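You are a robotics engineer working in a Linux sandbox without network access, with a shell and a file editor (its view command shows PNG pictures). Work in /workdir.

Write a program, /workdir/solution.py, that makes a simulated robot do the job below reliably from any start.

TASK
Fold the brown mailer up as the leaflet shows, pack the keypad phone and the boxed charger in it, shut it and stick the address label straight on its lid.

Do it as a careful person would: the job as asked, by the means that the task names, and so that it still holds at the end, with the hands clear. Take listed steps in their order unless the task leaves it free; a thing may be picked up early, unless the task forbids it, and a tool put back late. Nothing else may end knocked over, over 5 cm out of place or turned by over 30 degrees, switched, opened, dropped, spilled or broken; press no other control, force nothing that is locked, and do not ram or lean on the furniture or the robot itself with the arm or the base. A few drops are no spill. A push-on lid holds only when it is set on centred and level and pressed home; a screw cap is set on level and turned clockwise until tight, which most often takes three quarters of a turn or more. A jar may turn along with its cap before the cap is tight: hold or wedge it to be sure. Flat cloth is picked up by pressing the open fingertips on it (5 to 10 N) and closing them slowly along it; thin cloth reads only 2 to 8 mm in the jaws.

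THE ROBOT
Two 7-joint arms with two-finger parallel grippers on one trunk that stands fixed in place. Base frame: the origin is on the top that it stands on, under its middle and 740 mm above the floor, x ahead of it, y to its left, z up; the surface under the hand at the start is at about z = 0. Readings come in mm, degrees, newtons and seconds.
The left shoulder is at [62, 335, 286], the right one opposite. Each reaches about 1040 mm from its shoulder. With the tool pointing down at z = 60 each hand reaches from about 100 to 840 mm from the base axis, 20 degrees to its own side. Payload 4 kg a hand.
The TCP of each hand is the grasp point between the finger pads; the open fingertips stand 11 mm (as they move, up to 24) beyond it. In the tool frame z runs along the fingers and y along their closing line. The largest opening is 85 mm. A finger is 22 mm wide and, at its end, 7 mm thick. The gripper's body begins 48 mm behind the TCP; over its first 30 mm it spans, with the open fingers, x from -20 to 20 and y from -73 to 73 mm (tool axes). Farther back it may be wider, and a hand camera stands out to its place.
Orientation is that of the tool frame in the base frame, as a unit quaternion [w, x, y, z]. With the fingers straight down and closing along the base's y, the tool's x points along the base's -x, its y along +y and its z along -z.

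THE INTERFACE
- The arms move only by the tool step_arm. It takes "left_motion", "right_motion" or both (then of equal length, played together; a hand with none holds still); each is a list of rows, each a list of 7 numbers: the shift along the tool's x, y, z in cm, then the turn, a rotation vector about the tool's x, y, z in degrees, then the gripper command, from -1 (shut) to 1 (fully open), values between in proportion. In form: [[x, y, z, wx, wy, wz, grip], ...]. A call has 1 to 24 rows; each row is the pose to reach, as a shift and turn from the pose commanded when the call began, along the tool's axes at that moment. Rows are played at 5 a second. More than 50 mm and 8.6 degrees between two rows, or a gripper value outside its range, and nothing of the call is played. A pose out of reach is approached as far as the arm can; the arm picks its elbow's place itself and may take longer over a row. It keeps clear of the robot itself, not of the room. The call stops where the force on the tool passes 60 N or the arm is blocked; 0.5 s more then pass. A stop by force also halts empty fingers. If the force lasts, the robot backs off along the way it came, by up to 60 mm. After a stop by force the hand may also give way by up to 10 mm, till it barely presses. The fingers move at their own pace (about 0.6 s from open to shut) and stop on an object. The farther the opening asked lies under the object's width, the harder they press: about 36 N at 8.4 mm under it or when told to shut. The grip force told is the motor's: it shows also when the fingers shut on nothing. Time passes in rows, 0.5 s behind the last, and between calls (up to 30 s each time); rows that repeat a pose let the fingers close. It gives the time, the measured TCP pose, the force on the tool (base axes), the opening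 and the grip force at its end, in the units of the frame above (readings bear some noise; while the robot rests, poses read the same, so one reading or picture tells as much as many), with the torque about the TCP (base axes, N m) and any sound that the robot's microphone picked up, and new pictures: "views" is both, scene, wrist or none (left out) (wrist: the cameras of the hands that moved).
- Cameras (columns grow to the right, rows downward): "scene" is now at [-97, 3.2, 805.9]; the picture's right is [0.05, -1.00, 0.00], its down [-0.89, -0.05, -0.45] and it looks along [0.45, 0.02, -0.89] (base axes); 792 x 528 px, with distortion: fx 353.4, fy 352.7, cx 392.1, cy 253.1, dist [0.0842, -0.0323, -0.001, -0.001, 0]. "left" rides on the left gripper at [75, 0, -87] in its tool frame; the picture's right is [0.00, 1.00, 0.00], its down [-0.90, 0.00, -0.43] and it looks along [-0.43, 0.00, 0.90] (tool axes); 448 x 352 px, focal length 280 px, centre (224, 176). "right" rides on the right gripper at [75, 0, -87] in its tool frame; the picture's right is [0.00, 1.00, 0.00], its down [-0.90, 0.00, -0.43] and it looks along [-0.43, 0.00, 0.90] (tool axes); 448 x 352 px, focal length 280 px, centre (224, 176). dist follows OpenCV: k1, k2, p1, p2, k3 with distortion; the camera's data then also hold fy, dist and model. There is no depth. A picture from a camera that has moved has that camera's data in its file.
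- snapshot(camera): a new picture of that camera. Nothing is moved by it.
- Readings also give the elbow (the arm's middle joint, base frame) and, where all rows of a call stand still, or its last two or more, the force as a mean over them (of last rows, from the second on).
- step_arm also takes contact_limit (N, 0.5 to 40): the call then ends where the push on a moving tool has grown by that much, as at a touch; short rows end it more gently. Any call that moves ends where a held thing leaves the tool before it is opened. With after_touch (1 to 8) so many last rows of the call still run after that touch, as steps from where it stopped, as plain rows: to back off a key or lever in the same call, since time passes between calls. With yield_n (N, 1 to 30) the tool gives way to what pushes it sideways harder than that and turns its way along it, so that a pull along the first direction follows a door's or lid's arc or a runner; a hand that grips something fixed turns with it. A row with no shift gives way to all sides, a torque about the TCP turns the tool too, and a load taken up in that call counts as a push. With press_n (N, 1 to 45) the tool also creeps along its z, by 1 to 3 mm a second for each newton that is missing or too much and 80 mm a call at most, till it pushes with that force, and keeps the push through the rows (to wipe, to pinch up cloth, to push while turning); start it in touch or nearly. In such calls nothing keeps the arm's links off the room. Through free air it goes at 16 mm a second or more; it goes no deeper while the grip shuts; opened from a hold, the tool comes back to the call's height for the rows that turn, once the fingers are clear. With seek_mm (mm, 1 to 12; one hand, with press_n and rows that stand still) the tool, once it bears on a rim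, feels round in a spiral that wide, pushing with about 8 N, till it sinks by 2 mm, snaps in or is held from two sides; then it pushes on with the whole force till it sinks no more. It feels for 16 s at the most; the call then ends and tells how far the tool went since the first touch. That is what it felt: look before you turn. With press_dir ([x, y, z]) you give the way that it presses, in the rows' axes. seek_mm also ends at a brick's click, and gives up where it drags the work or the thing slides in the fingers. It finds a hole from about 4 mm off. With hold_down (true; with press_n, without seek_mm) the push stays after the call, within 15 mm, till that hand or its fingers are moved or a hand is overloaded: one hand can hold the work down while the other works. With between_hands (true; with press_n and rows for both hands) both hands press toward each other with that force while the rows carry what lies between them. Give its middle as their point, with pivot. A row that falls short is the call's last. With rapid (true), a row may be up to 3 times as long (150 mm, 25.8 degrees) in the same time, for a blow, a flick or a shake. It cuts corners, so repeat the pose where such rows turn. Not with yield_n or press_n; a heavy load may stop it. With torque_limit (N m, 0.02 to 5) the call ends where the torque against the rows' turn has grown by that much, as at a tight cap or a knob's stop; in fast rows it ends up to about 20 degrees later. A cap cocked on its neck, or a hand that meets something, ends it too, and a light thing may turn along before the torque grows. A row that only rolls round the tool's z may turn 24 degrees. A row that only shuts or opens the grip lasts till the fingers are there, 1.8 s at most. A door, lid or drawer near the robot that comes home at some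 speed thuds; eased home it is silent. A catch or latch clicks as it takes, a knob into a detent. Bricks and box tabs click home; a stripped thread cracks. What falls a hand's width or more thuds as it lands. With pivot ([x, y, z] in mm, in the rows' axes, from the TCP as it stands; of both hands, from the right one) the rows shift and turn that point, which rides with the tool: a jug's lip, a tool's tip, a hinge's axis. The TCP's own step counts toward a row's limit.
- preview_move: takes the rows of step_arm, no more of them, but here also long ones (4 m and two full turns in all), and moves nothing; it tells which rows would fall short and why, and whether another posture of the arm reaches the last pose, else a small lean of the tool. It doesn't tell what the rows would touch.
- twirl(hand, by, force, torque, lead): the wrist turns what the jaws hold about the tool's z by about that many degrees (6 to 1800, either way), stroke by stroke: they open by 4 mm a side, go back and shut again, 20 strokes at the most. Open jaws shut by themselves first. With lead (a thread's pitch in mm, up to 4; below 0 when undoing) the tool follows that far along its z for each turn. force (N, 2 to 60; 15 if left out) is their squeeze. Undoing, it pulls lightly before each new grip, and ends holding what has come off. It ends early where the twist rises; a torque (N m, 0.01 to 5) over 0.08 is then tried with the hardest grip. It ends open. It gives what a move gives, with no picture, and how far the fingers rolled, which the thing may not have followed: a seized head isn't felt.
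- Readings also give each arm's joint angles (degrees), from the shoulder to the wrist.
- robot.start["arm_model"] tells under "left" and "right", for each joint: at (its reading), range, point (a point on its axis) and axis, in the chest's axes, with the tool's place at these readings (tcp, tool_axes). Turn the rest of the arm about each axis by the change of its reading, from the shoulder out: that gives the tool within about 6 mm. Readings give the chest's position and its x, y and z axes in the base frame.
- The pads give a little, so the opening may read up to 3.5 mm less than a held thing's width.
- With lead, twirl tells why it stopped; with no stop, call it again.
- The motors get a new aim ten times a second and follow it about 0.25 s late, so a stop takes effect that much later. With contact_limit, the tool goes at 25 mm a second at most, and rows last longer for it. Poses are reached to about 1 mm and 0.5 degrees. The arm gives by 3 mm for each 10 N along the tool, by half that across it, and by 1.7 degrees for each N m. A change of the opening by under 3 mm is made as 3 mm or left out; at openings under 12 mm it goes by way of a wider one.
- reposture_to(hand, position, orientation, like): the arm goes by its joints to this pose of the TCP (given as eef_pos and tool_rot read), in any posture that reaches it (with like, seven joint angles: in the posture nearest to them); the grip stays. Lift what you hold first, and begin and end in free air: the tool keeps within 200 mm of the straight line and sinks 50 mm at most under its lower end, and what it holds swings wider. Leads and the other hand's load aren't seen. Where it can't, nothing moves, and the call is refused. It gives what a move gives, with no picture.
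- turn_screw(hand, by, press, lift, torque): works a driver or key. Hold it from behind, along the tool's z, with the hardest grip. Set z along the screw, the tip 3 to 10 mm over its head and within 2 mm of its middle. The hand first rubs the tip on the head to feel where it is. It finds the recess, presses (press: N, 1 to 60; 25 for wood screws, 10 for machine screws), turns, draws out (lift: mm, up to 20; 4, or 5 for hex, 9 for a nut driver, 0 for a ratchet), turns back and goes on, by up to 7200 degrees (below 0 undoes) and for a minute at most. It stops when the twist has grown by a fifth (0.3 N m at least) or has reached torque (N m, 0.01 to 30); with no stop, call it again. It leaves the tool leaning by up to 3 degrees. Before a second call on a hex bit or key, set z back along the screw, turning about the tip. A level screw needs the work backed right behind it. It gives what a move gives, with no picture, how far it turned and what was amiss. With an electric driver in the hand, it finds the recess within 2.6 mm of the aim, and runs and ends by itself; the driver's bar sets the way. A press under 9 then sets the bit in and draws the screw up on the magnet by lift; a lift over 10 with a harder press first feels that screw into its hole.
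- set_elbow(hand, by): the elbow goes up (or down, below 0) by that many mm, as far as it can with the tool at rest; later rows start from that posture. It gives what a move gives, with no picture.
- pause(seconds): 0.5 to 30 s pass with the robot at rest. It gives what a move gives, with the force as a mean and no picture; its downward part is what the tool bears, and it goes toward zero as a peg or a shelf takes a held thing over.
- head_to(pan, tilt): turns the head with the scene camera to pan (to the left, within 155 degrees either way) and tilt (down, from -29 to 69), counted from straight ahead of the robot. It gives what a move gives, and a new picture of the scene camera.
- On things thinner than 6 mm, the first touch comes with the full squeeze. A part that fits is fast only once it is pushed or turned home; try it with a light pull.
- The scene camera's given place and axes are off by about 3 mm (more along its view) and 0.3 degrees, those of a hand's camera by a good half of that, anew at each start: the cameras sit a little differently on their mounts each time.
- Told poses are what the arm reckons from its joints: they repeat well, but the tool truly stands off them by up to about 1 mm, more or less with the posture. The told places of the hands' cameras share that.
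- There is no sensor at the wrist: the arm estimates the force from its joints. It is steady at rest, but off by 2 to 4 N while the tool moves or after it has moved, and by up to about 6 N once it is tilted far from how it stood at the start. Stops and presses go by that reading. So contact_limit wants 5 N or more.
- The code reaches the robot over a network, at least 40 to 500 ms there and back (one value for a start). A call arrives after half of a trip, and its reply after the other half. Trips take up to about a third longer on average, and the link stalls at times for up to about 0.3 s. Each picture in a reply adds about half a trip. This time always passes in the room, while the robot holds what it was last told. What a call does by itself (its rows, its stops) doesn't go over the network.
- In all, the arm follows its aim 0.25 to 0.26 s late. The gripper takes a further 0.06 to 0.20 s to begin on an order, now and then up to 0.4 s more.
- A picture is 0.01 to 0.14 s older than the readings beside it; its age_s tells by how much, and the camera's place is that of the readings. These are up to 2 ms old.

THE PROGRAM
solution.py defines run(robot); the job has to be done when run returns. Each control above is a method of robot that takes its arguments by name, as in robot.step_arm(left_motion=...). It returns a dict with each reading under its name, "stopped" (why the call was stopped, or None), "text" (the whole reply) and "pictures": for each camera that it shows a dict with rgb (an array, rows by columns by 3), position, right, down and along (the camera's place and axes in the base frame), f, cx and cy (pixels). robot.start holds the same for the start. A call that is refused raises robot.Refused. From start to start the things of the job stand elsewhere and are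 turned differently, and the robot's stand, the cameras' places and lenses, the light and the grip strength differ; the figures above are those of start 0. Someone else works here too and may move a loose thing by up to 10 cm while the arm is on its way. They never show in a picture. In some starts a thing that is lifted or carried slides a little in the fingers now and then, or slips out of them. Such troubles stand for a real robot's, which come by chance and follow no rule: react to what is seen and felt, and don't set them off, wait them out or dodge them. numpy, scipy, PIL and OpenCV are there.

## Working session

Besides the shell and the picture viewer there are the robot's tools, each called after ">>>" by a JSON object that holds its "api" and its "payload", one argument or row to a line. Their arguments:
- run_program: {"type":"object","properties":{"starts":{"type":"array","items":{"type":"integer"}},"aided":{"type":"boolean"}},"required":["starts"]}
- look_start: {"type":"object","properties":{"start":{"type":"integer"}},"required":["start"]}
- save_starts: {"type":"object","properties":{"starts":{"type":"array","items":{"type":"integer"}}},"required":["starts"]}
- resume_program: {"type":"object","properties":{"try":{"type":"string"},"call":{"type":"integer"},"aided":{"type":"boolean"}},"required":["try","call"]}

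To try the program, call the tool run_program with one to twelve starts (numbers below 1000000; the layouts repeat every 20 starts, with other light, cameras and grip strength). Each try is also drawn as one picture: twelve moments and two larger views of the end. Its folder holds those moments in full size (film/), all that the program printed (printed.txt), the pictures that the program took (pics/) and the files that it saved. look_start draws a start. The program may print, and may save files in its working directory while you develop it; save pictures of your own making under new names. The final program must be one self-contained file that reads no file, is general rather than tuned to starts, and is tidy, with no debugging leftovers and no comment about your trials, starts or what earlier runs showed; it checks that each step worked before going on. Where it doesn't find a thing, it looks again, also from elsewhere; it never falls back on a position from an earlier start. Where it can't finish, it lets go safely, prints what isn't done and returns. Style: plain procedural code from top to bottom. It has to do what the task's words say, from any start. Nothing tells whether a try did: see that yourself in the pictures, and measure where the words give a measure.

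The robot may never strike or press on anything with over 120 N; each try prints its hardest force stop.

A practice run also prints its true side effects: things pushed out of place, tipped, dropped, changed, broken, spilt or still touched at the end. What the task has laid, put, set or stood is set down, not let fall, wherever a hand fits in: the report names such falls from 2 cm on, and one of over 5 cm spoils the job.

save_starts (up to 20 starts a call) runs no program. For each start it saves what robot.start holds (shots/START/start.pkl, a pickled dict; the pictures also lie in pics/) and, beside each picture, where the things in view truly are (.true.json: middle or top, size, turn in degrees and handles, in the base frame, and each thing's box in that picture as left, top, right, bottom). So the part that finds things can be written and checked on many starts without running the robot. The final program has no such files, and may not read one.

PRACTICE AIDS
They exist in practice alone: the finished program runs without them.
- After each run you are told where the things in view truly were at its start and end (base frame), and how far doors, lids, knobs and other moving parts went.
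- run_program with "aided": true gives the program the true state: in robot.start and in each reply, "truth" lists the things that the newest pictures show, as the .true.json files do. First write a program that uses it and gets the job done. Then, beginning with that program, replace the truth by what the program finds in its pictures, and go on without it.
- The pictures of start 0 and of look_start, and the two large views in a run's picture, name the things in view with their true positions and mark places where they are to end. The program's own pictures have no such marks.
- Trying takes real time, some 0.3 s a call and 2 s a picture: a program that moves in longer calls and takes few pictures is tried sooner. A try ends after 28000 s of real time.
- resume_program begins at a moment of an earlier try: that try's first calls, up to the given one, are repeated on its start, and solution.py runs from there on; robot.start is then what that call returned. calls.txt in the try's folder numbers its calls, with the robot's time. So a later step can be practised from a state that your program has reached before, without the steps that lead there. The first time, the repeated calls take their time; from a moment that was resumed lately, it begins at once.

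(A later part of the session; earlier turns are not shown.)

```bash
cd /workdir; cat dev/p0_head.py dev/p1_geom.py dev/p2_move.py
```

```text
"""Fold a mailer from its flat blank, pack a phone and a charger in it, shut it and label it.

Lengths are in mm and angles in degrees. A pose is (position, rotation matrix, opening). A spot is (x, y, yaw) on
the table. In the mailer's frame u runs along its front wall and v toward its lid; a side is the sign of u.
"""
from contextlib import suppress
from itertools import permutations, product

import cv2
import numpy as np
from scipy.sparse import csr_array
from scipy.sparse.csgraph import dijkstra
from scipy.spatial.transform import Rotation

UP = np.array([0.0, 0.0, 1.0])
HANDS = {"left": 1, "right": -1}
OTHER = {"left": "right", "right": "left"}
SIZES = {"phone": (112, 47, 16), "charger": (74, 44, 24)}

state = {}


class Trouble(Exception):
    """A step did not go as it should."""


def check(condition, complaint):
    if not condition:
        raise Trouble(complaint)


# ------------------------------------------------------------------ geometry

def vec(*values):
    return np.array(values, float)


def unit(v):
    return np.asarray(v, float) / np.linalg.norm(v)


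def cos_sin(degrees):
    return np.cos(np.radians(degrees)), np.sin(np.radians(degrees))


def wrap(degrees, period=360):
    return (degrees + period / 2) % period - period / 2


def turn(axis, degrees):
    cross = np.cross(np.eye(3), unit(axis))
    c, s = cos_sin(degrees)
    return np.eye(3) + np.multiply.outer(s, cross) + np.multiply.outer(1 - c, cross @ cross)


def yawed(degrees):
    return turn(UP, degrees)


def angle_between(a, b):
    return np.degrees(Rotation.from_matrix(a.T @ b).magnitude())


def placed(spot, points):
    """Points given in the frame of a spot (x, y, yaw), in the base frame."""
    return np.asarray(points, float) @ yawed(spot[2]).T + [spot[0], spot[1], 0]


def within(spot, points):
    """Points given in the base frame, in the frame of a spot."""
    return (np.asarray(points, float) - [spot[0], spot[1], 0]) @ yawed(spot[2])


def grid(centre, extent, step):
    xs, ys = np.meshgrid(*(centre[i] + np.arange(-extent[i], extent[i] + 1.0, step) for i in (0, 1)))
    return np.c_[xs.ravel(), ys.ravel(), 0 * xs.ravel()]


def tool(camera, lean_u=0, lean_v=0):
    """Fingers down, the camera toward an azimuth, the hand's body leaned toward +u and +v."""
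    lean = Rotation.from_rotvec(np.radians([-lean_v, lean_u, 0])).as_matrix()
    return lean @ yawed(camera) @ np.diag([1.0, -1.0, -1.0])


def reach(width):
    """How far the fingertips stand beyond the TCP."""
    return np.sqrt(57.5 ** 2 - (width / 2 - 5.7) ** 2) - 33.3


def tips(point, R, width=0, y=0):
    """The pose that puts the fingertips' plane, at y along the closing line, on a point."""
    return np.asarray(point, float) - R @ vec(0, y, reach(width)), R, width


def on(spot, pose):
    return placed(spot, pose[0]), yawed(spot[2]) @ pose[1], pose[2]


def shifted(pose, by):
    return pose[0] + by, pose[1], pose[2]


def raised(pose, z):
    return shifted(pose, UP * max(0, z - pose[0][2]))


def opened(pose, width):
    return pose[0], pose[1], width


def swung(pose, point, axis, degrees):
    """A pose turned about an axis through a point."""
    T = turn(axis, degrees)
    return point + T @ (pose[0] - point), T @ pose[1], pose[2]


def blend(a, b, t):
    spin = Rotation.from_matrix(a[1].T @ b[1]).as_rotvec()
    return a[0] + (b[0] - a[0]) * t, a[1] @ Rotation.from_rotvec(spin * t).as_matrix(), a[2] + (b[2] - a[2]) * t


def stacked(poses, axis=0):
    return [np.expand_dims(np.array(part), axis) for part in zip(*poses)]


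# ------------------------------------------------------- arms and obstacles

SHOULDER = vec(60, 330, 286)
UPPER_ARM, FOREARM, HAND = 421, 314, 310
LINK_RADII = 52, 55, 68, 76, 68, 55, 52, 52
HAND_BALLS = np.array([[0, 0, 10, 12], [0, 0, -10, 16], [0, 16, -32, 20], [0, -16, -32, 20], [0, 42, -66, 26],
                       [0, -42, -66, 26], [0, 0, -100, 42], [0, 0, -150, 45], [0, 0, -200, 47], [0, 0, -255, 47],
                       [0, 0, -310, 55], [75, 0, -95, 28], [45, 0, -185, 38]], float)


def posture(hand, p, R):
    """Joint angles, elbow and wrist with the elbow straight up; p and R may be stacks of poses."""
    mirror = vec(1, HANDS[hand], 1)
    p, R = p * mirror, R * np.outer(mirror, mirror)
    span = p - R[..., 2] * HAND - SHOULDER
    length = np.clip(np.linalg.norm(span, axis=-1), 120, UPPER_ARM + FOREARM - 1)
    heading = np.degrees(np.arctan2(span[..., 1], span[..., 0]))
    bend = np.degrees(np.arccos((length ** 2 - UPPER_ARM ** 2 - FOREARM ** 2) / (2 * UPPER_ARM * FOREARM)))
    pitch = np.degrees(np.arctan2(np.hypot(span[..., 0], span[..., 1]), span[..., 2])
                       - np.arccos((UPPER_ARM ** 2 + length ** 2 - FOREARM ** 2) / (2 * UPPER_ARM * length)))
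    W = np.swapaxes(yawed(heading) @ turn([0, 1, 0], pitch + bend), -1, -2) @ R @ yawed(180)
    wrist = np.degrees([np.arctan2(W[..., 1, 2], W[..., 0, 2]), np.arccos(np.clip(W[..., 2, 2], -1, 1)),
                        np.arctan2(W[..., 2, 1], -W[..., 2, 0])])
    elbow = SHOULDER + (yawed(heading) @ turn([0, 1, 0], pitch))[..., 2] * UPPER_ARM
    return np.stack([-heading, pitch, 0 * pitch, bend, *wrist], -1), elbow * mirror, (SHOULDER + span) * mirror


def pose_of(hand, q):
    """The poses for stacked joint angles with the elbow straight up."""
    mirror = vec(1, HANDS[hand], 1)
    upper = yawed(-q[..., 0]) @ turn([0, 1, 0], q[..., 1])
    fore = upper @ turn([0, 1, 0], q[..., 3])
    R = fore @ yawed(q[..., 4]) @ turn([0, 1, 0], q[..., 5]) @ yawed(q[..., 6] + 180)
    p = SHOULDER + upper[..., 2] * UPPER_ARM + fore[..., 2] * FOREARM + R[..., 2] * HAND
    return p * mirror, R * np.outer(mirror, mirror)


def body(hand, pose):
    """Balls (centres, radii) that cover an arm, and its margin to the joints' ends in about mm."""
    p, R = pose[:2]
    q, elbow, wrist = posture(hand, p, R)
    shoulder = SHOULDER * [1, HANDS[hand], 1]
    links = [shoulder + (elbow - shoulder) * t for t in (0.4, 0.6, 0.8, 1)]
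    links += [elbow + (wrist - elbow) * t for t in (0.2, 0.4, 0.6, 0.8)]
    balls = p[..., None, :] + HAND_BALLS[:, :3] @ np.swapaxes(R, -1, -2)
    margin = np.min([6 * (144 - q[..., 3]), 724 - np.linalg.norm(wrist - shoulder, axis=-1), 3 * (q[..., 5] - 12),
                     3 * (114 - q[..., 5]), 2 * (150 - abs(q[..., 4])), 3 * (165 - abs(q[..., 6]))], axis=0)
    return np.concatenate([balls, np.stack(links, -2)], -2), np.r_[HAND_BALLS[:, 3], LINK_RADII], margin


def solid(spot, planes):
    """A convex obstacle from planes (nx, ny, nz, offset) given in the frame of a spot."""
    planes = np.array(planes, float)
    normals = planes[:, :3] @ yawed(spot[2]).T
    return normals, planes[:, 3] + normals @ vec(spot[0], spot[1], 0)


def block(spot, size):
    a, b = size[0] / 2, size[1] / 2
    return solid(spot, [[1, 0, 0, a], [-1, 0, 0, a], [0, 1, 0, b], [0, -1, 0, b], [0, 0, 1, size[2]]])


def distance(points, solids):
    gaps = [(points @ normals.T - offsets).max(-1) for normals, offsets in solids]
    return np.min(gaps, axis=0) if gaps else np.full(points.shape[:-1], 1e3)


def walls(mat):
    """The two walls, the leaflet in their corner and the bench's other things, from the spot of the green mat."""
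    return [solid(mat, [[-1, 0, 0, -315]]), solid(mat, [[0, -1, 0, -610]]),
            solid(mat, [[-0.94, 0, 0.34, -85], [0, -1, 0, -120], [0, 0, 1, 270]]),
            solid(mat, [[-1, 0, 0, 230], [0, 1, 0, -675], [0, 0, 1, 90]])]


def furniture(feeder=True):
    """What must not be touched: the walls, the leaflet, the robot's own stand and the label's feeder."""
    solids = state["walls"] + [block((-10, 0, 0), (110, 90, 900))]
    solids += [block((60, 330 * side, 0), (96, 96, 200)) for side in (1, -1)]
    if feeder and "label" in state:
        solids.append(block((*placed(state["label"], [0, 25, 0])[:2], state["label"][2]), (122, 144, 78)))
    return solids


def loose():
    """The names of the things that lie on the table, waiting to be packed."""
    return [name for name in SIZES if name in state and name not in state["packed"]]


def loose_solids(but=None):
    return [block(state[name], SIZES[name]) for name in loose() if name != but]


def clearance(poses, solids, only=None, joints=True):
    """The least room that arms in these poses have: to the solids, to each other and in their joints."""
    arms = [body(hand, pose) for hand, pose in poses.items()]
    gaps = [np.minimum(np.where(joints, margin, 1e3), (distance(centres, solids) - radii).min(-1))
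            for hand, (centres, radii, margin) in zip(poses, arms) if only in (None, hand)]
    if len(arms) == 2:
        (a, ra, _), (b, rb, _) = arms
        gaps.append((np.linalg.norm(a[..., :, None, :] - b[..., None, :, :], axis=-1) - ra[:, None] - rb).min((-1, -2)))
    return np.min(np.broadcast_arrays(*gaps), axis=0)


def room_at(origins, yaw, outline, stances, solids):
    """The least room for an outline and for the hands' stances in its frame, at each of many origins."""
    turning = yawed(yaw)
    gaps = [distance(origins[:, None] + outline @ turning.T, solids).min(1)]
    for stance in stances:
        gaps.append(clearance({hand: (origins + turning @ pose[0], turning @ pose[1]) for hand, pose in stance.items()}, solids))
    return np.min(gaps, axis=0)


# -------------------------------------------------------------------- motion

def call(control, **arguments):
    try:
        reply = getattr(state["robot"], control)(**arguments)
    except state["robot"].Refused as refusal:
        raise Trouble(str(refusal))
    if "left_eef_pos" in reply:
        state["reading"] = reply
    state["clicks"] += reply["text"].count("click")
    return reply


def pause(seconds):
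    call("pause", seconds=seconds)


def measured(hand):
    w, x, y, z = state["reading"][hand + "_tool_rot"]
    return vec(*state["reading"][hand + "_eef_pos"]), Rotation.from_quat([x, y, z, w]).as_matrix()


def force(hand):
    return vec(*state["reading"][hand + "_force"])


def width(hand):
    return state["reading"][hand + "_width"]


def aim(hand):
    """The pose and opening that the hand was last told."""
    return state["aim"][hand]


def row(start, pose):
    shift = start[1].T @ (pose[0] - start[0]) / 10
    spin = np.degrees(Rotation.from_matrix(start[1].T @ pose[1]).as_rotvec())
    return [*map(float, shift), *map(float, spin), float(np.clip(pose[2] / 42.5 - 1, -1, 1))]


def elbow_drift(hand):
    """How far the elbow has swung from straight up."""
    return np.linalg.norm(posture(hand, *measured(hand))[1] - state["reading"][hand + "_elbow"])


def elbow_room(hand, poses):
    return distance(posture(hand, *stacked(poses)[:2])[1], state["walls"]).min() - max(LINK_RADII)


def safe_rows(hand, poses, in_air):
    """Raise an elbow that has swung too far for its room. Tells how many rows it can then be left to itself."""
    room = elbow_room(hand, poses)
    if elbow_drift(hand) > np.clip(room / 2, 45, 75):
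        call("set_elbow", hand=hand, by=80)
    swings = [3 * angle_between(poses[0][1], pose[1]) + np.linalg.norm(pose[0] - poses[0][0]) / 4 for pose in poses[1:]]
    return max(1, np.count_nonzero(np.maximum.accumulate(swings) < np.clip(room * 0.6, 30, 75 if in_air else 150)))


def straighten(hand):
    """Swing the elbow of a hand in free air back to straight up. The farther it has to go, the more the hand sways."""
    most = 1e3 if high(aim(hand))[0][2] < aim(hand)[0][2] + 1 else 100
    if np.clip(elbow_room(hand, [aim(hand)]) / 5, 18, 40) < elbow_drift(hand) < most:
        swing(hand, aim(hand))


def move(ways, mm=45, degrees=8, may_stop=False, **options):
    """Take each hand through its list of poses, in step with the other."""
    paths = {hand: [] for hand in ways}
    for k in range(max(map(len, ways.values()))):
        legs = {hand: ((paths[hand] or [aim(hand)])[-1], way[min(k, len(way) - 1)]) for hand, way in ways.items()}
        count = max(max(np.linalg.norm(b[0] - a[0]) / mm, angle_between(a[1], b[1]) / degrees) for a, b in legs.values())
        count = max(1, int(np.ceil(count - 1e-6)))
        for hand, (a, b) in legs.items():
            paths[hand] += [blend(a, b, (i + 1) / count) for i in range(count)]
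    while any(paths.values()):
        count = min(safe_rows(hand, [aim(hand), *path[:24]], "rapid" in options) for hand, path in paths.items())
        reply = call("step_arm", **{hand + "_motion": [row(aim(hand), pose) for pose in path[:count]]
                                    for hand, path in paths.items()}, **options)
        state["aim"].update({hand: path[count - 1] for hand, path in paths.items()})
        if reply["stopped"]:
            rest_of_way = {hand: paths.get(hand, [aim(hand)] * count) for hand in HANDS}
            state["aim"].update({hand: (*measured(hand), aim(hand)[2]) for hand in HANDS})
            if "left the tool" in reply["stopped"] and not state["load"]:
                done = int(reply["text"].split("stopped in row ")[1].split()[0]) - 1
                return move({hand: way[done:] for hand, way in rest_of_way.items()}, mm, degrees, may_stop, **options)
            return check(may_stop, reply["stopped"])
        if "out of reach" in reply["text"]:
            short = max(np.linalg.norm(measured(hand)[0] - aim(hand)[0]) for hand in paths)
            state["aim"].update({hand: (*measured(hand), aim(hand)[2]) for hand in paths})
            check(may_stop or short < (25 if "rapid" in options else 6), "a pose was out of reach")
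        for hand in paths:
            del paths[hand][:count]
            if "rapid" in options:
                straighten(hand)


def fly(ways):
    move(ways, mm=75, degrees=12, rapid=True)


def swing(hand, pose):
    """Go by the joints to a pose, with the elbow up."""
    x, y, z, w = map(float, Rotation.from_matrix(pose[1]).as_quat())
    reply = call("reposture_to", hand=hand, position=[float(v) for v in pose[0]], orientation=[w, x, y, z],
                 like=[float(v) for v in posture(hand, *pose[:2])[0]])
    state["aim"][hand] = (*(measured(hand) if reply["stopped"] else pose[:2]), aim(hand)[2])
    check(not reply["stopped"], reply["stopped"])


def ceiling():
    """The height at which the hands pass over the mailer and the feeder, with what they carry."""
    hanging = {"phone": 15, "charger": 15, "label": 60}.get(state["load"], 0)
    return max(80, mailer((0, 0, 0), state["folds"])[..., 2].max()) + 25 + hanging


def high(pose):
    lowest = ((pose[0] + HAND_BALLS[:, :3] @ pose[1].T)[:, 2] - HAND_BALLS[:, 3]).min()
    return shifted(pose, UP * max(0, ceiling() - lowest))


def azimuth(pose):
    """The side of the hand on which its camera stands."""
    return np.degrees(np.arctan2(pose[1][1, 0], pose[1][0, 0]))


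def rolls_far(a, b):
    return abs(np.degrees(Rotation.from_matrix(a[1].T @ b[1]).as_rotvec()[2])) > 35


def passed(hand, a, b):
    """The poses between two others: by the joints where the tool rolls far, else in a straight line."""
    if rolls_far(a, b):
        return list(zip(*pose_of(hand, np.linspace(posture(hand, *a[:2])[0], posture(hand, *b[:2])[0], 14)[1:]), [0] * 13))
    return [blend(a, b, t) for t in np.linspace(0, 1, 10)[1:]]


def route(hand, start, goal, other):
    """The room on the best way from one high pose to another past the other hand, and that way."""
    def room(way):
        legs = [(passed(hand, a, b), not rolls_far(a, b)) for a, b in zip([start] + way, way)]
        return min(enough, *[clearance({hand: stacked(poses), OTHER[hand]: other}, solids, hand, straight).min()
                             for poses, straight in legs], clearance({hand: way[0]}, []))

    solids = furniture() + [solid((0, 0, 0), [[0, 0, 1, ceiling() - 45]])]
    enough = min(25, clearance({hand: goal, OTHER[hand]: other}, solids, hand) - 2,
                 clearance({hand: start, OTHER[hand]: other}, solids, hand, False) - 2)
    if room([goal]) >= enough:
        return enough, [goal]
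    middle = blend(start, goal, 0.5)
    vias = [high((point + UP * z, tool(camera), start[2])) for point in grid((340, 200 * HANDS[hand]), (110, 240), 110)
            for z in (230, 340) for camera in (azimuth(start), azimuth(goal), 0)]
    vias += [shifted(pose, UP * z) for z in (0, 70, 150) for pose in (middle, (goal[0], *start[1:]), (start[0], *goal[1:]))]
    via = max(vias, key=lambda via: room([via, goal]) - np.linalg.norm(via[0] - middle[0]) / 60
              - (angle_between(start[1], via[1]) + angle_between(via[1], goal[1])) / 60)
    return max(((room(way), way) for way in ([goal], [via, goal])), key=lambda option: option[0])


def cross(hand, way):
    for pose in way:
        if rolls_far(aim(hand), pose):
            halfway = passed(hand, aim(hand), pose)[6]
            if np.linalg.norm(halfway[0] - blend(aim(hand), pose, 0.5)[0]) > 100:
                swing(hand, halfway)
            swing(hand, pose)
        else:
            fly({hand: [opened(pose, aim(hand)[2])]})


def routes(goals):
    """The order in which the hands best cross to their goals, as (room, hand, way) for each."""
    def in_order(order):
        poses, plan = {hand: aim(hand) for hand in HANDS}, []
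        for hand in order:
            room, way = route(hand, poses[hand], high(goals[hand]), poses[OTHER[hand]])
            plan.append((room, hand, way))
            poses[hand] = way[-1]
        return plan

    return max(map(in_order, permutations(goals)), key=lambda plan: min(room - 2 * len(way) for room, _, way in plan))


def fly_if_apart(goals):
    ways = {hand: [goal] for hand, goal in goals.items()
            if np.linalg.norm(goal[0] - aim(hand)[0]) + angle_between(goal[1], aim(hand)[1]) + abs(goal[2] - aim(hand)[2]) > 1}
    if ways:
        fly(ways)


def travel(goals):
    """Lift the hands, take them across one after the other and come down on the goals."""
    fly_if_apart({hand: high(aim(hand)) for hand in goals})
    plan = routes(goals)
    if len(plan) == 2 and min(plan)[0] < 5:
        make_way(plan[0][1], [goals[plan[0][1]]])
        plan = routes(goals)
    check(min(plan)[0] > -25, "there is no clear way for the arm")
    for _, hand, way in plan:
        if np.linalg.norm(way[-1][0] - aim(hand)[0]) + angle_between(way[-1][1], aim(hand)[1]) > 1:
            cross(hand, way)
    fly_if_apart(goals)


def perch(hand, near, busy=()):
    """A high waiting pose near a point, clear of the furniture, of the other hand and of its poses to come."""
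    places = [(point + UP * z, tool(camera), 0) for point in grid(near, (180, 180), 45) for z in (255, 330)
              for camera in (0, azimuth(aim(hand)))]
    room = clearance({hand: stacked(places), OTHER[hand]: stacked([aim(OTHER[hand]), *busy], 1)}, furniture(), only=hand)
    cost = [np.linalg.norm(p - [*near, 255]) / 8 + (angle_between(R, tool(0)) + angle_between(R, aim(hand)[1]) / 2) / 30
            for p, R, _ in places]
    return high(places[np.argmax(np.minimum(room.min(0), 50) - cost)])


def make_way(hand, poses):
    """Take the other hand out of the way of this one's poses to come, unless it is well clear of them."""
    other = OTHER[hand]
    busy = [*poses, *map(high, poses), *passed(hand, high(aim(hand)), high(poses[0]))]
    fly_if_apart({other: high(aim(other))})
    if clearance({other: aim(other), hand: stacked(busy)}, [], only=other).min() < 35:
        travel({other: perch(other, (330, 340 * HANDS[other]), busy)})


def rest():
    """Bring both hands to where their cameras overlook the work."""
    goals = {}
    for hand, side in HANDS.items():
        goals[hand] = perch(hand, (370, 225 * side), list(goals.values()))
    travel(goals)
```

```bash
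cd /workdir; cat dev/p3_see.py
```

```text
# -------------------------------------------------------------------- seeing

def load_balls():
    """Balls (x, y, z, radius), in the tool's frame, that cover what is carried."""
    if state["load"] == "label":
        p, R, _ = corner_grip(state["lay"][1], 0, 0, 90)
        return [(*(vec(x, 46, z) - p) @ R, 27) for x in (-42, -14, 14, 42) for z in (13, 42, 71)]
    return [(x, 0, 22, 33) for x in (-10, 15, 40, 70)] if state["load"] == "phone" else [(0, 0, 16, 48)]


def robot_balls():
    """Balls (x, y, z, radius) that cover the robot as it stands, with its fingers and what they carry."""
    balls = [(-10, 0, z, 42) for z in range(0, 200, 40)]
    for hand, side in HANDS.items():
        (p, R), half = measured(hand), width(hand) / 2
        fingers = [(0, s * (half + out), reach(2 * half) - back, r) for s in (1, -1)
                   for out, back, r in ((3, 6, 14), (4, 20, 15), (8, 35, 17), (17, 50, 21), (24, 66, 24))]
        if state["load"] in (*SIZES, "label") and state["source"][0] == hand:
            fingers += load_balls()
        balls += [(*(p + R @ ball[:3]), ball[3]) for ball in np.r_[fingers, HAND_BALLS[4:] * [1, 1, 1, 1.15]]]
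        joints = [SHOULDER * [1, side, 0], SHOULDER * [1, side, 1], vec(*state["reading"][hand + "_elbow"]), p - R[:, 2] * HAND]
        balls += [(*point, 64) for a, b in zip(joints, joints[1:]) for point in np.linspace(a, b, 9)]
    return np.array(balls)


def white_balance(picture):
    """The colour of grey things in a camera's pictures, as logarithms."""
    colours = np.log(picture["rgb"][picture["rgb"].max(2) > 70] + 4.0)
    colours, grey = colours - colours[:, 1:2], vec(-0.01, 0, -0.1)
    for _ in range(3):
        grey = np.median(colours[np.linalg.norm(colours - grey, axis=1) < 0.16], axis=0)
    return grey


def view_of(camera, picture, mask_robot=True):
    """A picture without distortion, as maps of tints that are NaN where the robot hides the room."""
    f, centre, rgb = picture["f"], vec(picture["cx"], picture["cy"]) - 0.5, picture["rgb"].astype(np.float32)
    lens = [np.array([[f, 0, centre[0]], [0, fy, centre[1]], [0, 0, 1]]) for fy in (picture.get("fy", f), f)]
    rgb, shown = (cv2.GaussianBlur(cv2.undistort(image, lens[0], vec(*picture.get("dist", [0] * 5)), None, lens[1]), (0, 0), 0.7)
                  for image in (rgb, np.ones(rgb.shape[:2], np.float32)))
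    axes = np.array([picture["right"], picture["down"], picture["along"]], float).T
    place = picture["position"] + axes @ state["mount"][camera]
    hidden = shown < 0.9
    if mask_robot:
        rays = np.dstack([*(np.mgrid[:rgb.shape[0], :rgb.shape[1]][::-1, ::2, ::2] - centre[:, None, None]),
                          np.full(hidden[::2, ::2].shape, f)]) @ axes.T
        balls = robot_balls() - [*place, 0]
        tangents = (balls[:, :3] ** 2).sum(1) - balls[:, 3] ** 2
        cones = balls[tangents > 0, :3] / np.sqrt(tangents[tangents > 0, None])
        hidden |= np.kron((rays @ cones.T).max(2) > np.linalg.norm(rays, axis=2), np.ones((2, 2), bool))
    red, green, blue = np.moveaxis(np.log(rgb + 4) - state["grey"][camera], 2, 0)
    tints = {"brown": np.clip((red - blue - 0.26) / 0.24, -0.75, 0.25), "green": (green - red) / 0.4,
             "mat": np.clip((green - red) / 0.2 - 0.8, -0.4, 1.2) * (red - blue < 0.2), "white": blue / 0.3, "dark": -green / 0.5,
             "slate": np.clip((blue - green) / 0.08, -0.5, 1.05) - green / 2.2, "unbrown": np.clip((blue - red) / 0.3, -2, -0.3)}
    return {"place": place, "axes": axes, "f": f, "centre": centre, "camera": camera,
            **{name: np.where(hidden, np.nan, tint).astype(np.float32) for name, tint in tints.items()}}


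def look(*cameras):
    return [view_of(camera, call("snapshot", camera=camera)["pictures"][camera]) for camera in cameras]


def pixels(view, points):
    local = (points - view["place"]) @ view["axes"]
    return view["centre"] + view["f"] * local[..., :2] / np.where(local[..., 2:] > 15, local[..., 2:], np.nan)


def sample(image, at):
    """An image's values at a table of pixels; NaN outside it."""
    return cv2.remap(image, np.nan_to_num(at, nan=-9).astype(np.float32), None, cv2.INTER_LINEAR, borderValue=np.nan)


def silhouette(view, parts):
    """The mask that convex parts cover in a view, and their outlines as pairs of point numbers."""
    mask, edges = np.zeros(view["dark"].shape, np.float32), [np.zeros((0, 2), int)]
    for k, part in enumerate(pixels(view, parts).astype(np.float32)):
        ahead = np.flatnonzero(~np.isnan(part[:, 0]))
        if len(ahead) > 2:
            ring = ahead[cv2.convexHull(part[ahead], returnPoints=False)[:, 0]]
            cv2.fillConvexPoly(mask, np.int32(part[ring] * 16), 1, shift=4)
            edges.append(k * len(part) + np.c_[ring, np.roll(ring, -1)])
    return mask, np.concatenate(edges)


def edge_gaps(view, tint, shapes, mm):
    """Along the outline of the first shape: how far out the edge of a tint lies (NaN where there is none within
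    mm), and how far out the outline of each other shape lies. Both are in mm at the shape's distance."""
    mask, edges = silhouette(view, shapes[0])
    ends = pixels(view, shapes.reshape(len(shapes), -1, 3))[:, edges]
    along = ends[0, :, 1] - ends[0, :, 0]
    lengths = np.hypot(*along.T)
    stations = np.arange(2.5, lengths.sum(), 5)
    edge = np.searchsorted(lengths.cumsum(), stations)
    share = ((lengths.cumsum()[edge] - stations) / lengths[edge])[:, None]
    points, normals = ends[:, edge, 0] * share + ends[:, edge, 1] * (1 - share), along[edge, ::-1] * [1, -1] / lengths[edge, None]
    if not len(edge):
        return np.zeros(0), np.zeros((0, len(shapes) - 1))

    def across(image, steps):
        return sample(image, points[0, :, None] + normals[:, None] * np.asarray(steps)[:, None])

    scale = view["f"] / np.linalg.norm(shapes[0][0].mean(0) - view["place"])
    steps = np.arange(-1 - round(max(3, mm * scale)), 2 + round(max(3, mm * scale)))
    drop = across(view[tint], steps - 1.5) - across(view[tint], steps + 1.5)
    shown = (across(mask, [1.8, 4]).sum(1) < 0.5) & ~np.isnan(across(view[tint], [-4, 0, 4]).sum(1))
    peaks = (drop[:, 1:-1] >= drop[:, :-2]) & (drop[:, 1:-1] > drop[:, 2:]) & (drop[:, 1:-1] > 0.3)
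    best = np.where(peaks, np.minimum(drop[:, 1:-1], 0.9) * (1 - 0.6 * abs(steps[1:-1]) / steps[-1]), 0).argmax(1)
    a, b, c = (drop[np.arange(len(best)), best + i] for i in range(3))
    gaps = np.where(peaks.any(1), steps[best + 1] + 0.5 * (c - a) / np.maximum(2 * b - a - c, 1e-6), np.nan)
    return gaps[shown] / scale, ((points[1:] - points[0]) * normals).sum(2).T[shown] / scale


def fit(shape, guess, spread, views, tint, ranges=(12, 8, 4, 2.5, 2.5)):
    """Adjust a shape's values till its outline lies on the edges of a tint. Also tells, for each view, at how
    many points the outline met an edge and at how many it did not."""
    values, prior = vec(*guess), np.diag(vec(*spread) ** -2)
    for mm in ranges:
        shapes = np.array([shape(values + nudge) for nudge in np.eye(len(values) + 1)[:, 1:] / 100])
        normal, pull, matches = prior.copy(), prior @ (guess - values), []
        for view in views:
            gaps, slopes = edge_gaps(view, tint, shapes, mm)
            found = ~np.isnan(gaps + slopes.sum(1))
            weights = (0.01 if view["camera"] == "scene" else 0.1) / (1 + (1.5 * gaps[found] / mm) ** 2) ** 2
            normal += 1e4 * slopes[found].T * weights @ slopes[found]
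            pull += 1e2 * slopes[found].T * weights @ gaps[found]
            matches.append((found.sum(), (~found).sum()))
        values += np.linalg.solve(normal, pull)
    return values, np.array(matches)


def prism(corners, low, high):
    """Points round the foot and the top of a convex polygon; as many for every polygon."""
    ring = np.array([*corners, corners[0]], float)
    stations = np.sort(np.r_[:len(corners), np.linspace(0, len(corners), 26 - len(corners))[1:-1]])
    x, y = (np.interp(stations, range(len(ring)), ring[:, i]) for i in (0, 1))
    return np.concatenate([np.c_[x, y, 0 * x + z] for z in (low, high)])


def oblong(x0, x1, y0, y1):
    return [(x0, y0), (x1, y0), (x1, y1), (x0, y1)]


def aim_camera(hand, picture):
    """Find how a hand's camera sits on its mount, from where it shows the dark faces of the open finger pads."""
    (p, R), half = measured(hand), width(hand) / 2
    face = vec((12.7, -38), (12.7, -4.6), (11.4, -1.8), (8.5, -0.6), (-6.1, -0.6), (-9, -1.8), (-10.3, -4.6), (-10.3, -38))
    pads = p + np.array([prism(face + [0, reach(2 * half)], y, y)[:, [0, 2, 1]] for y in (half, -half)]) @ R.T
    view = view_of(hand, picture, mask_robot=False)
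    state["mount"][hand] = fit(lambda off: pads - view["axes"] @ off, (0, 0, 0), (1.5, 1.5, 2), [view], "dark", (5, 5, 3, 2))[0]


def panels():
    """The blank's panels, each with the panel that it hangs on, its crease (point, way out) and its outline."""
    table = {"base": (None, None, None, oblong(-98.2, 98.2, -54, 54)),
             "front wall": ("base", (0, -54), (0, -1), oblong(-94.8, 94.8, -54, -117)),
             "back wall": ("base", (0, 54), (0, 1), oblong(-94.8, 94.8, 54, 117)),
             "lid": ("back wall", (0, 117), (0, 1), oblong(-87.3, 87.3, 117, 221.4)),
             "flap": ("lid", (0, 221.4), (0, 1), [(82.5, 221.4), (82.5, 262), (77, 273.5), (65, 279),
                                                 (-65, 279), (-77, 273.5), (-82.5, 262), (-82.5, 221.4)])}
    ear = vec((94.8, 57), (144, 57), (144, 98), (120, 113), (94.8, 115))
    wing = vec((87.3, 119), (97, 120), (117, 129), (130, 144), (141, 163), (141, 196), (87.3, 215))
    for side in (1, -1):
        for name, parent, outline in (("front ear", "front wall", ear * [1, -1]), ("back ear", "back wall", ear),
                                      ("wing", "lid", wing), ("outer", "base", oblong(98.2, 161.3, -55.5, 55.5)),
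                                      ("top", ("outer", side), oblong(161.3, 168.2, -55.5, 55.5)),
                                      ("inner", ("top", side), oblong(168.2, 228.5, -51, 51))):
            outline = vec(*outline) * [side, 1]
            table[name, side] = (parent, outline[0], (side, 0), outline)
    return {name: (parent, hinge, out, prism(outline, 0, 3)) for name, (parent, hinge, out, outline) in table.items()}


PANELS = panels()


def mailer(spot, folds):
    """The panels' points with the mailer at a spot and its creases folded by these angles."""
    frames = {"base": (yawed(spot[2]), vec(spot[0], spot[1], 0))}
    for name, (parent, hinge, out, _) in list(PANELS.items())[1:]:
        (R, p), hinge, bend = frames[parent], vec(*hinge, 1.5), turn([out[1], -out[0], 0], folds.get(name, 0))
        frames[name] = R @ bend, p + R @ (hinge - bend @ hinge)
    return np.array([PANELS[name][3] @ R.T + p for name, (R, p) in frames.items()])


def search(marks, views, origins, step, yaws):
    """The best matches for a pattern of marks, each as its score (above 0 where it shows) and its spot.

    A mark is a tint with a row of points that have it and, mostly, a row of neighbours that have it less."""
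    def best(origins, yaw):
        score = 0
        for view, (tint, *rows) in product(views, marks):
            values = [sample(view[tint], pixels(view, origins[:, None] + row @ yawed(yaw).T)) for row in rows]
            score += np.nan_to_num(np.clip(values[0] - values[1] - 0.5, -1, 0.5) if rows[1:] else values[0]).mean(1)
        return score.max() / len(marks), (*origins[score.argmax(), :2], yaw)

    leads = sorted(best(origins, yaw) for yaw in yaws)[-10:]
    return sorted((max(best(grid(spot, (step, step), step / 3), spot[2] + yaws.step * share)
                       for share in (-0.4, -0.2, 0, 0.2, 0.4)) for _, spot in leads), reverse=True)


def rim(tint, x0, x1, y0, y1, z, gap, sides=range(4)):
    """The mark for the sides of an oblong that has a tint."""
    rows = [vec(*oblong(x0 + g, x1 - g, y0 + g, y1 - g)) for g in (gap, -gap)]
    return (tint, *(np.array([(*(row[i] + (row[(i + 1) % 4] - row[i]) * t), z) for i in sides for t in (0.2, 0.4, 0.6, 0.8)])
                    for row in rows))


PHONE = [(56, 16), (49, 23.5), (-49, 23.5), (-56, 16), (-56, -16), (-49, -23.5), (49, -23.5), (56, -16)]
FEEDER_TOP, LID_TOP = 75, 64
LOOKS = {"label": ("white", prism(oblong(-55, 55, -46, 46), FEEDER_TOP, FEEDER_TOP), 6, range(0, 360, 8)),
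         "stuck label": ("white", prism(oblong(-55, 55, -46, 46), LID_TOP, LID_TOP), 6, range(0, 180, 6)),
         "phone": ("slate", prism(PHONE, 3, 16), 8, range(0, 180, 10)),
         "packed phone": ("unbrown", prism(PHONE, 6, 19), 6, range(0, 180, 10)),
         "charger": ("white", prism(oblong(-37, 37, -22, 10.5), 24, 24), 6, range(0, 360, 10))}
MARKS = {"label": [rim("white", -55, 55, -46, 46, FEEDER_TOP, 5), rim("dark", -60, 60, 46, 96, FEEDER_TOP, 9)],
         "stuck label": [rim("white", -55, 55, -46, 46, LID_TOP, 4)],
         "phone": [rim("slate", -58, 58, -26, 26, 12, 10), rim("slate", -56.5, 56.5, -24, 24, 12, 3.5)],
         "packed phone": [rim("unbrown", -56.5, 56.5, -24, 24, 15, 5)],
         "charger": [rim("white", -37, 37, -22, 10.5, 24, 6), rim("green", -37, 37, 10.5, 22, 24, 5.5, [0])]}


def find_mat(views):
    """The spots that the nearly square mat may have, given that the table faces the robot."""
    marks = [rim("green", -227, 227, -227, 227, 0, 22), ("mat", grid((0, 0), (207, 207), 46))]
    score, spot = search(marks, views, grid((400, 0), (160, 320), 18), 18, range(0, 90, 4))[0]
    check(score > 0.2, "the mat was not found")
    corners = prism(oblong(-220, 220, -234, 234), 0, 0)
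    return [tuple(fit(lambda v: placed(v, corners)[None], (*spot[:2], yaw), (20, 20, 20), views, "green", (24, 16, 10, 6, 4))[0])
            for yaw in wrap(spot[2] + 90 * np.arange(4)) if abs(yaw) < 65]


def find(name, views, centre, extent, solids=()):
    """The spot of a thing within an extent round a centre and outside some solids, or None."""
    tint, points, step, yaws = LOOKS[name]
    origins, sightings = grid(centre, extent, step), []
    for score, spot in search(MARKS[name], views, origins[distance(origins, solids) > 0], step, yaws):
        for _ in range(2):
            spot, matches = fit(lambda v: placed(v, points)[None], spot, (20, 20, 20), views, tint, (9, 6, 4, 2.5))
        found, missed = matches.sum(0)
        sightings.append((convincing(score, found, missed), (found - 3 * missed) * (1 + score), tuple(spot)))
    return max(sightings)[2] if max(sightings)[0] else None


def convincing(score, found, missed):
    return score > 0.05 and found > max(3 * missed, 20, 6 / score)


def outlooks(likely):
    """Pictures from where the hands are, then from one place after another, the nearest to a likely spot first."""
    yield look(*HANDS, "scene")
    for place in sorted(grid((330, 80), (110, 500), 200)[:, :2], key=lambda place: np.linalg.norm(place - likely[:2]))[:8]:
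        hand = "left" if place[1] > 0 else "right"
        make_way(hand, [(vec(*place, 255), tool(0), 0)])
        travel({hand: perch(hand, place)})
        yield look(*HANDS, "scene")


def seek(name, likely):
    for views in outlooks(likely):
        spot = find(name, views, (340, 0.6 * likely[1]), (300, 520), furniture(feeder=name != "label"))
        if spot:
            state[name] = spot
            return
    raise Trouble(f"the {name} was not found")


CONTENTS = prism(oblong(-60, 60, -45, 45), 3, LID_TOP)


def brown_vote(views, more, less=None):
    """How far, from -1 to 1, the brown in the pictures bears out one shape against another or against none."""
    votes = []
    for view in views:
        mask = silhouette(view, more)[0]
        weights = 2 * mask - cv2.dilate(mask, np.ones((15, 15))) if less is None else mask - silhouette(view, less)[0]
        if less is None and len(state["locked"]) == 2:
            weights *= 1 - silhouette(view, placed(state["box"], CONTENTS)[None])[0]
        votes.append((weights * np.sign(view["brown"] + 0.25))[weights != 0])
    votes = np.concatenate(votes)
    return np.nansum(votes) / max(300, np.count_nonzero(~np.isnan(votes)))


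def fit_mailer(views, spread=(5, 5, 2), proof=0.1):
    """Bring the mailer's spot and the angles of its folded creases up to date, with a fold that has just set."""
    folds, hoped = state["folds"], {**state["folds"], **state["pending"]}
    if state["pending"] and brown_vote(views, mailer(state["box"], hoped), mailer(state["box"], folds)) > proof:
        folds = hoped
    values, matches = fit(lambda v: mailer(v[:3], dict(zip(folds, v[3:]))), (*state["box"], *folds.values()),
                          (*spread, *[5] * len(folds)), views, "brown")
    pending = {} if folds is hoped else state["pending"]
    spot, folds = tuple(values[:3]), dict(zip(folds, values[3:]))
    check(agrees(views, mailer(spot, folds), matches), "the mailer is not where it was")
    state.update(box=spot, folds=folds, pending=pending)
    parts, scene = mailer(spot, folds), views[-1]
    state["mount"]["scene"] += fit(lambda off: parts - scene["axes"] @ off, (0, 0, 0), (8, 8, 8), [scene], "brown")[0]


def agrees(views, parts, matches):
    found, missed = matches.sum(0)
    return found > max(30, 1.2 * missed) and brown_vote(views, parts) > 0.5


def locate(*hands):
    fit_mailer(look(*hands, "scene"))


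def confirm(*hands):
    """Make sure that new pictures do not speak against the fold just made, and give them."""
    views = look(*hands, "scene")
    fit_mailer(views, proof=-0.1)
    check(not state["pending"], f"the fold did not set: {[*state['pending']]}")
    return views


def seek_mailer(likely, turned):
    """Find the mailer as it is folded, turned by so much at most from a likely spot. Gives the pictures that show it."""
    parts = [part for name, part in zip(PANELS, mailer((0, 0, 0), state["folds"])) if name[0] != "top"]
    marks = [("brown", np.concatenate([0.35 * part.mean(0) + 0.65 * part[:24:4] for part in parts]))]
    yaws = range(round(likely[2]) - turned, round(likely[2]) + turned, 6)
    for views in outlooks(likely):
        state["box"] = search(marks, views, grid((350, 30), (252, 468), 12), 12, yaws)[0][1]
        with suppress(Trouble):
            fit_mailer(views, (20, 20, 10))
            return views
        state["box"] = likely
    raise Trouble("the mailer was not found")
```

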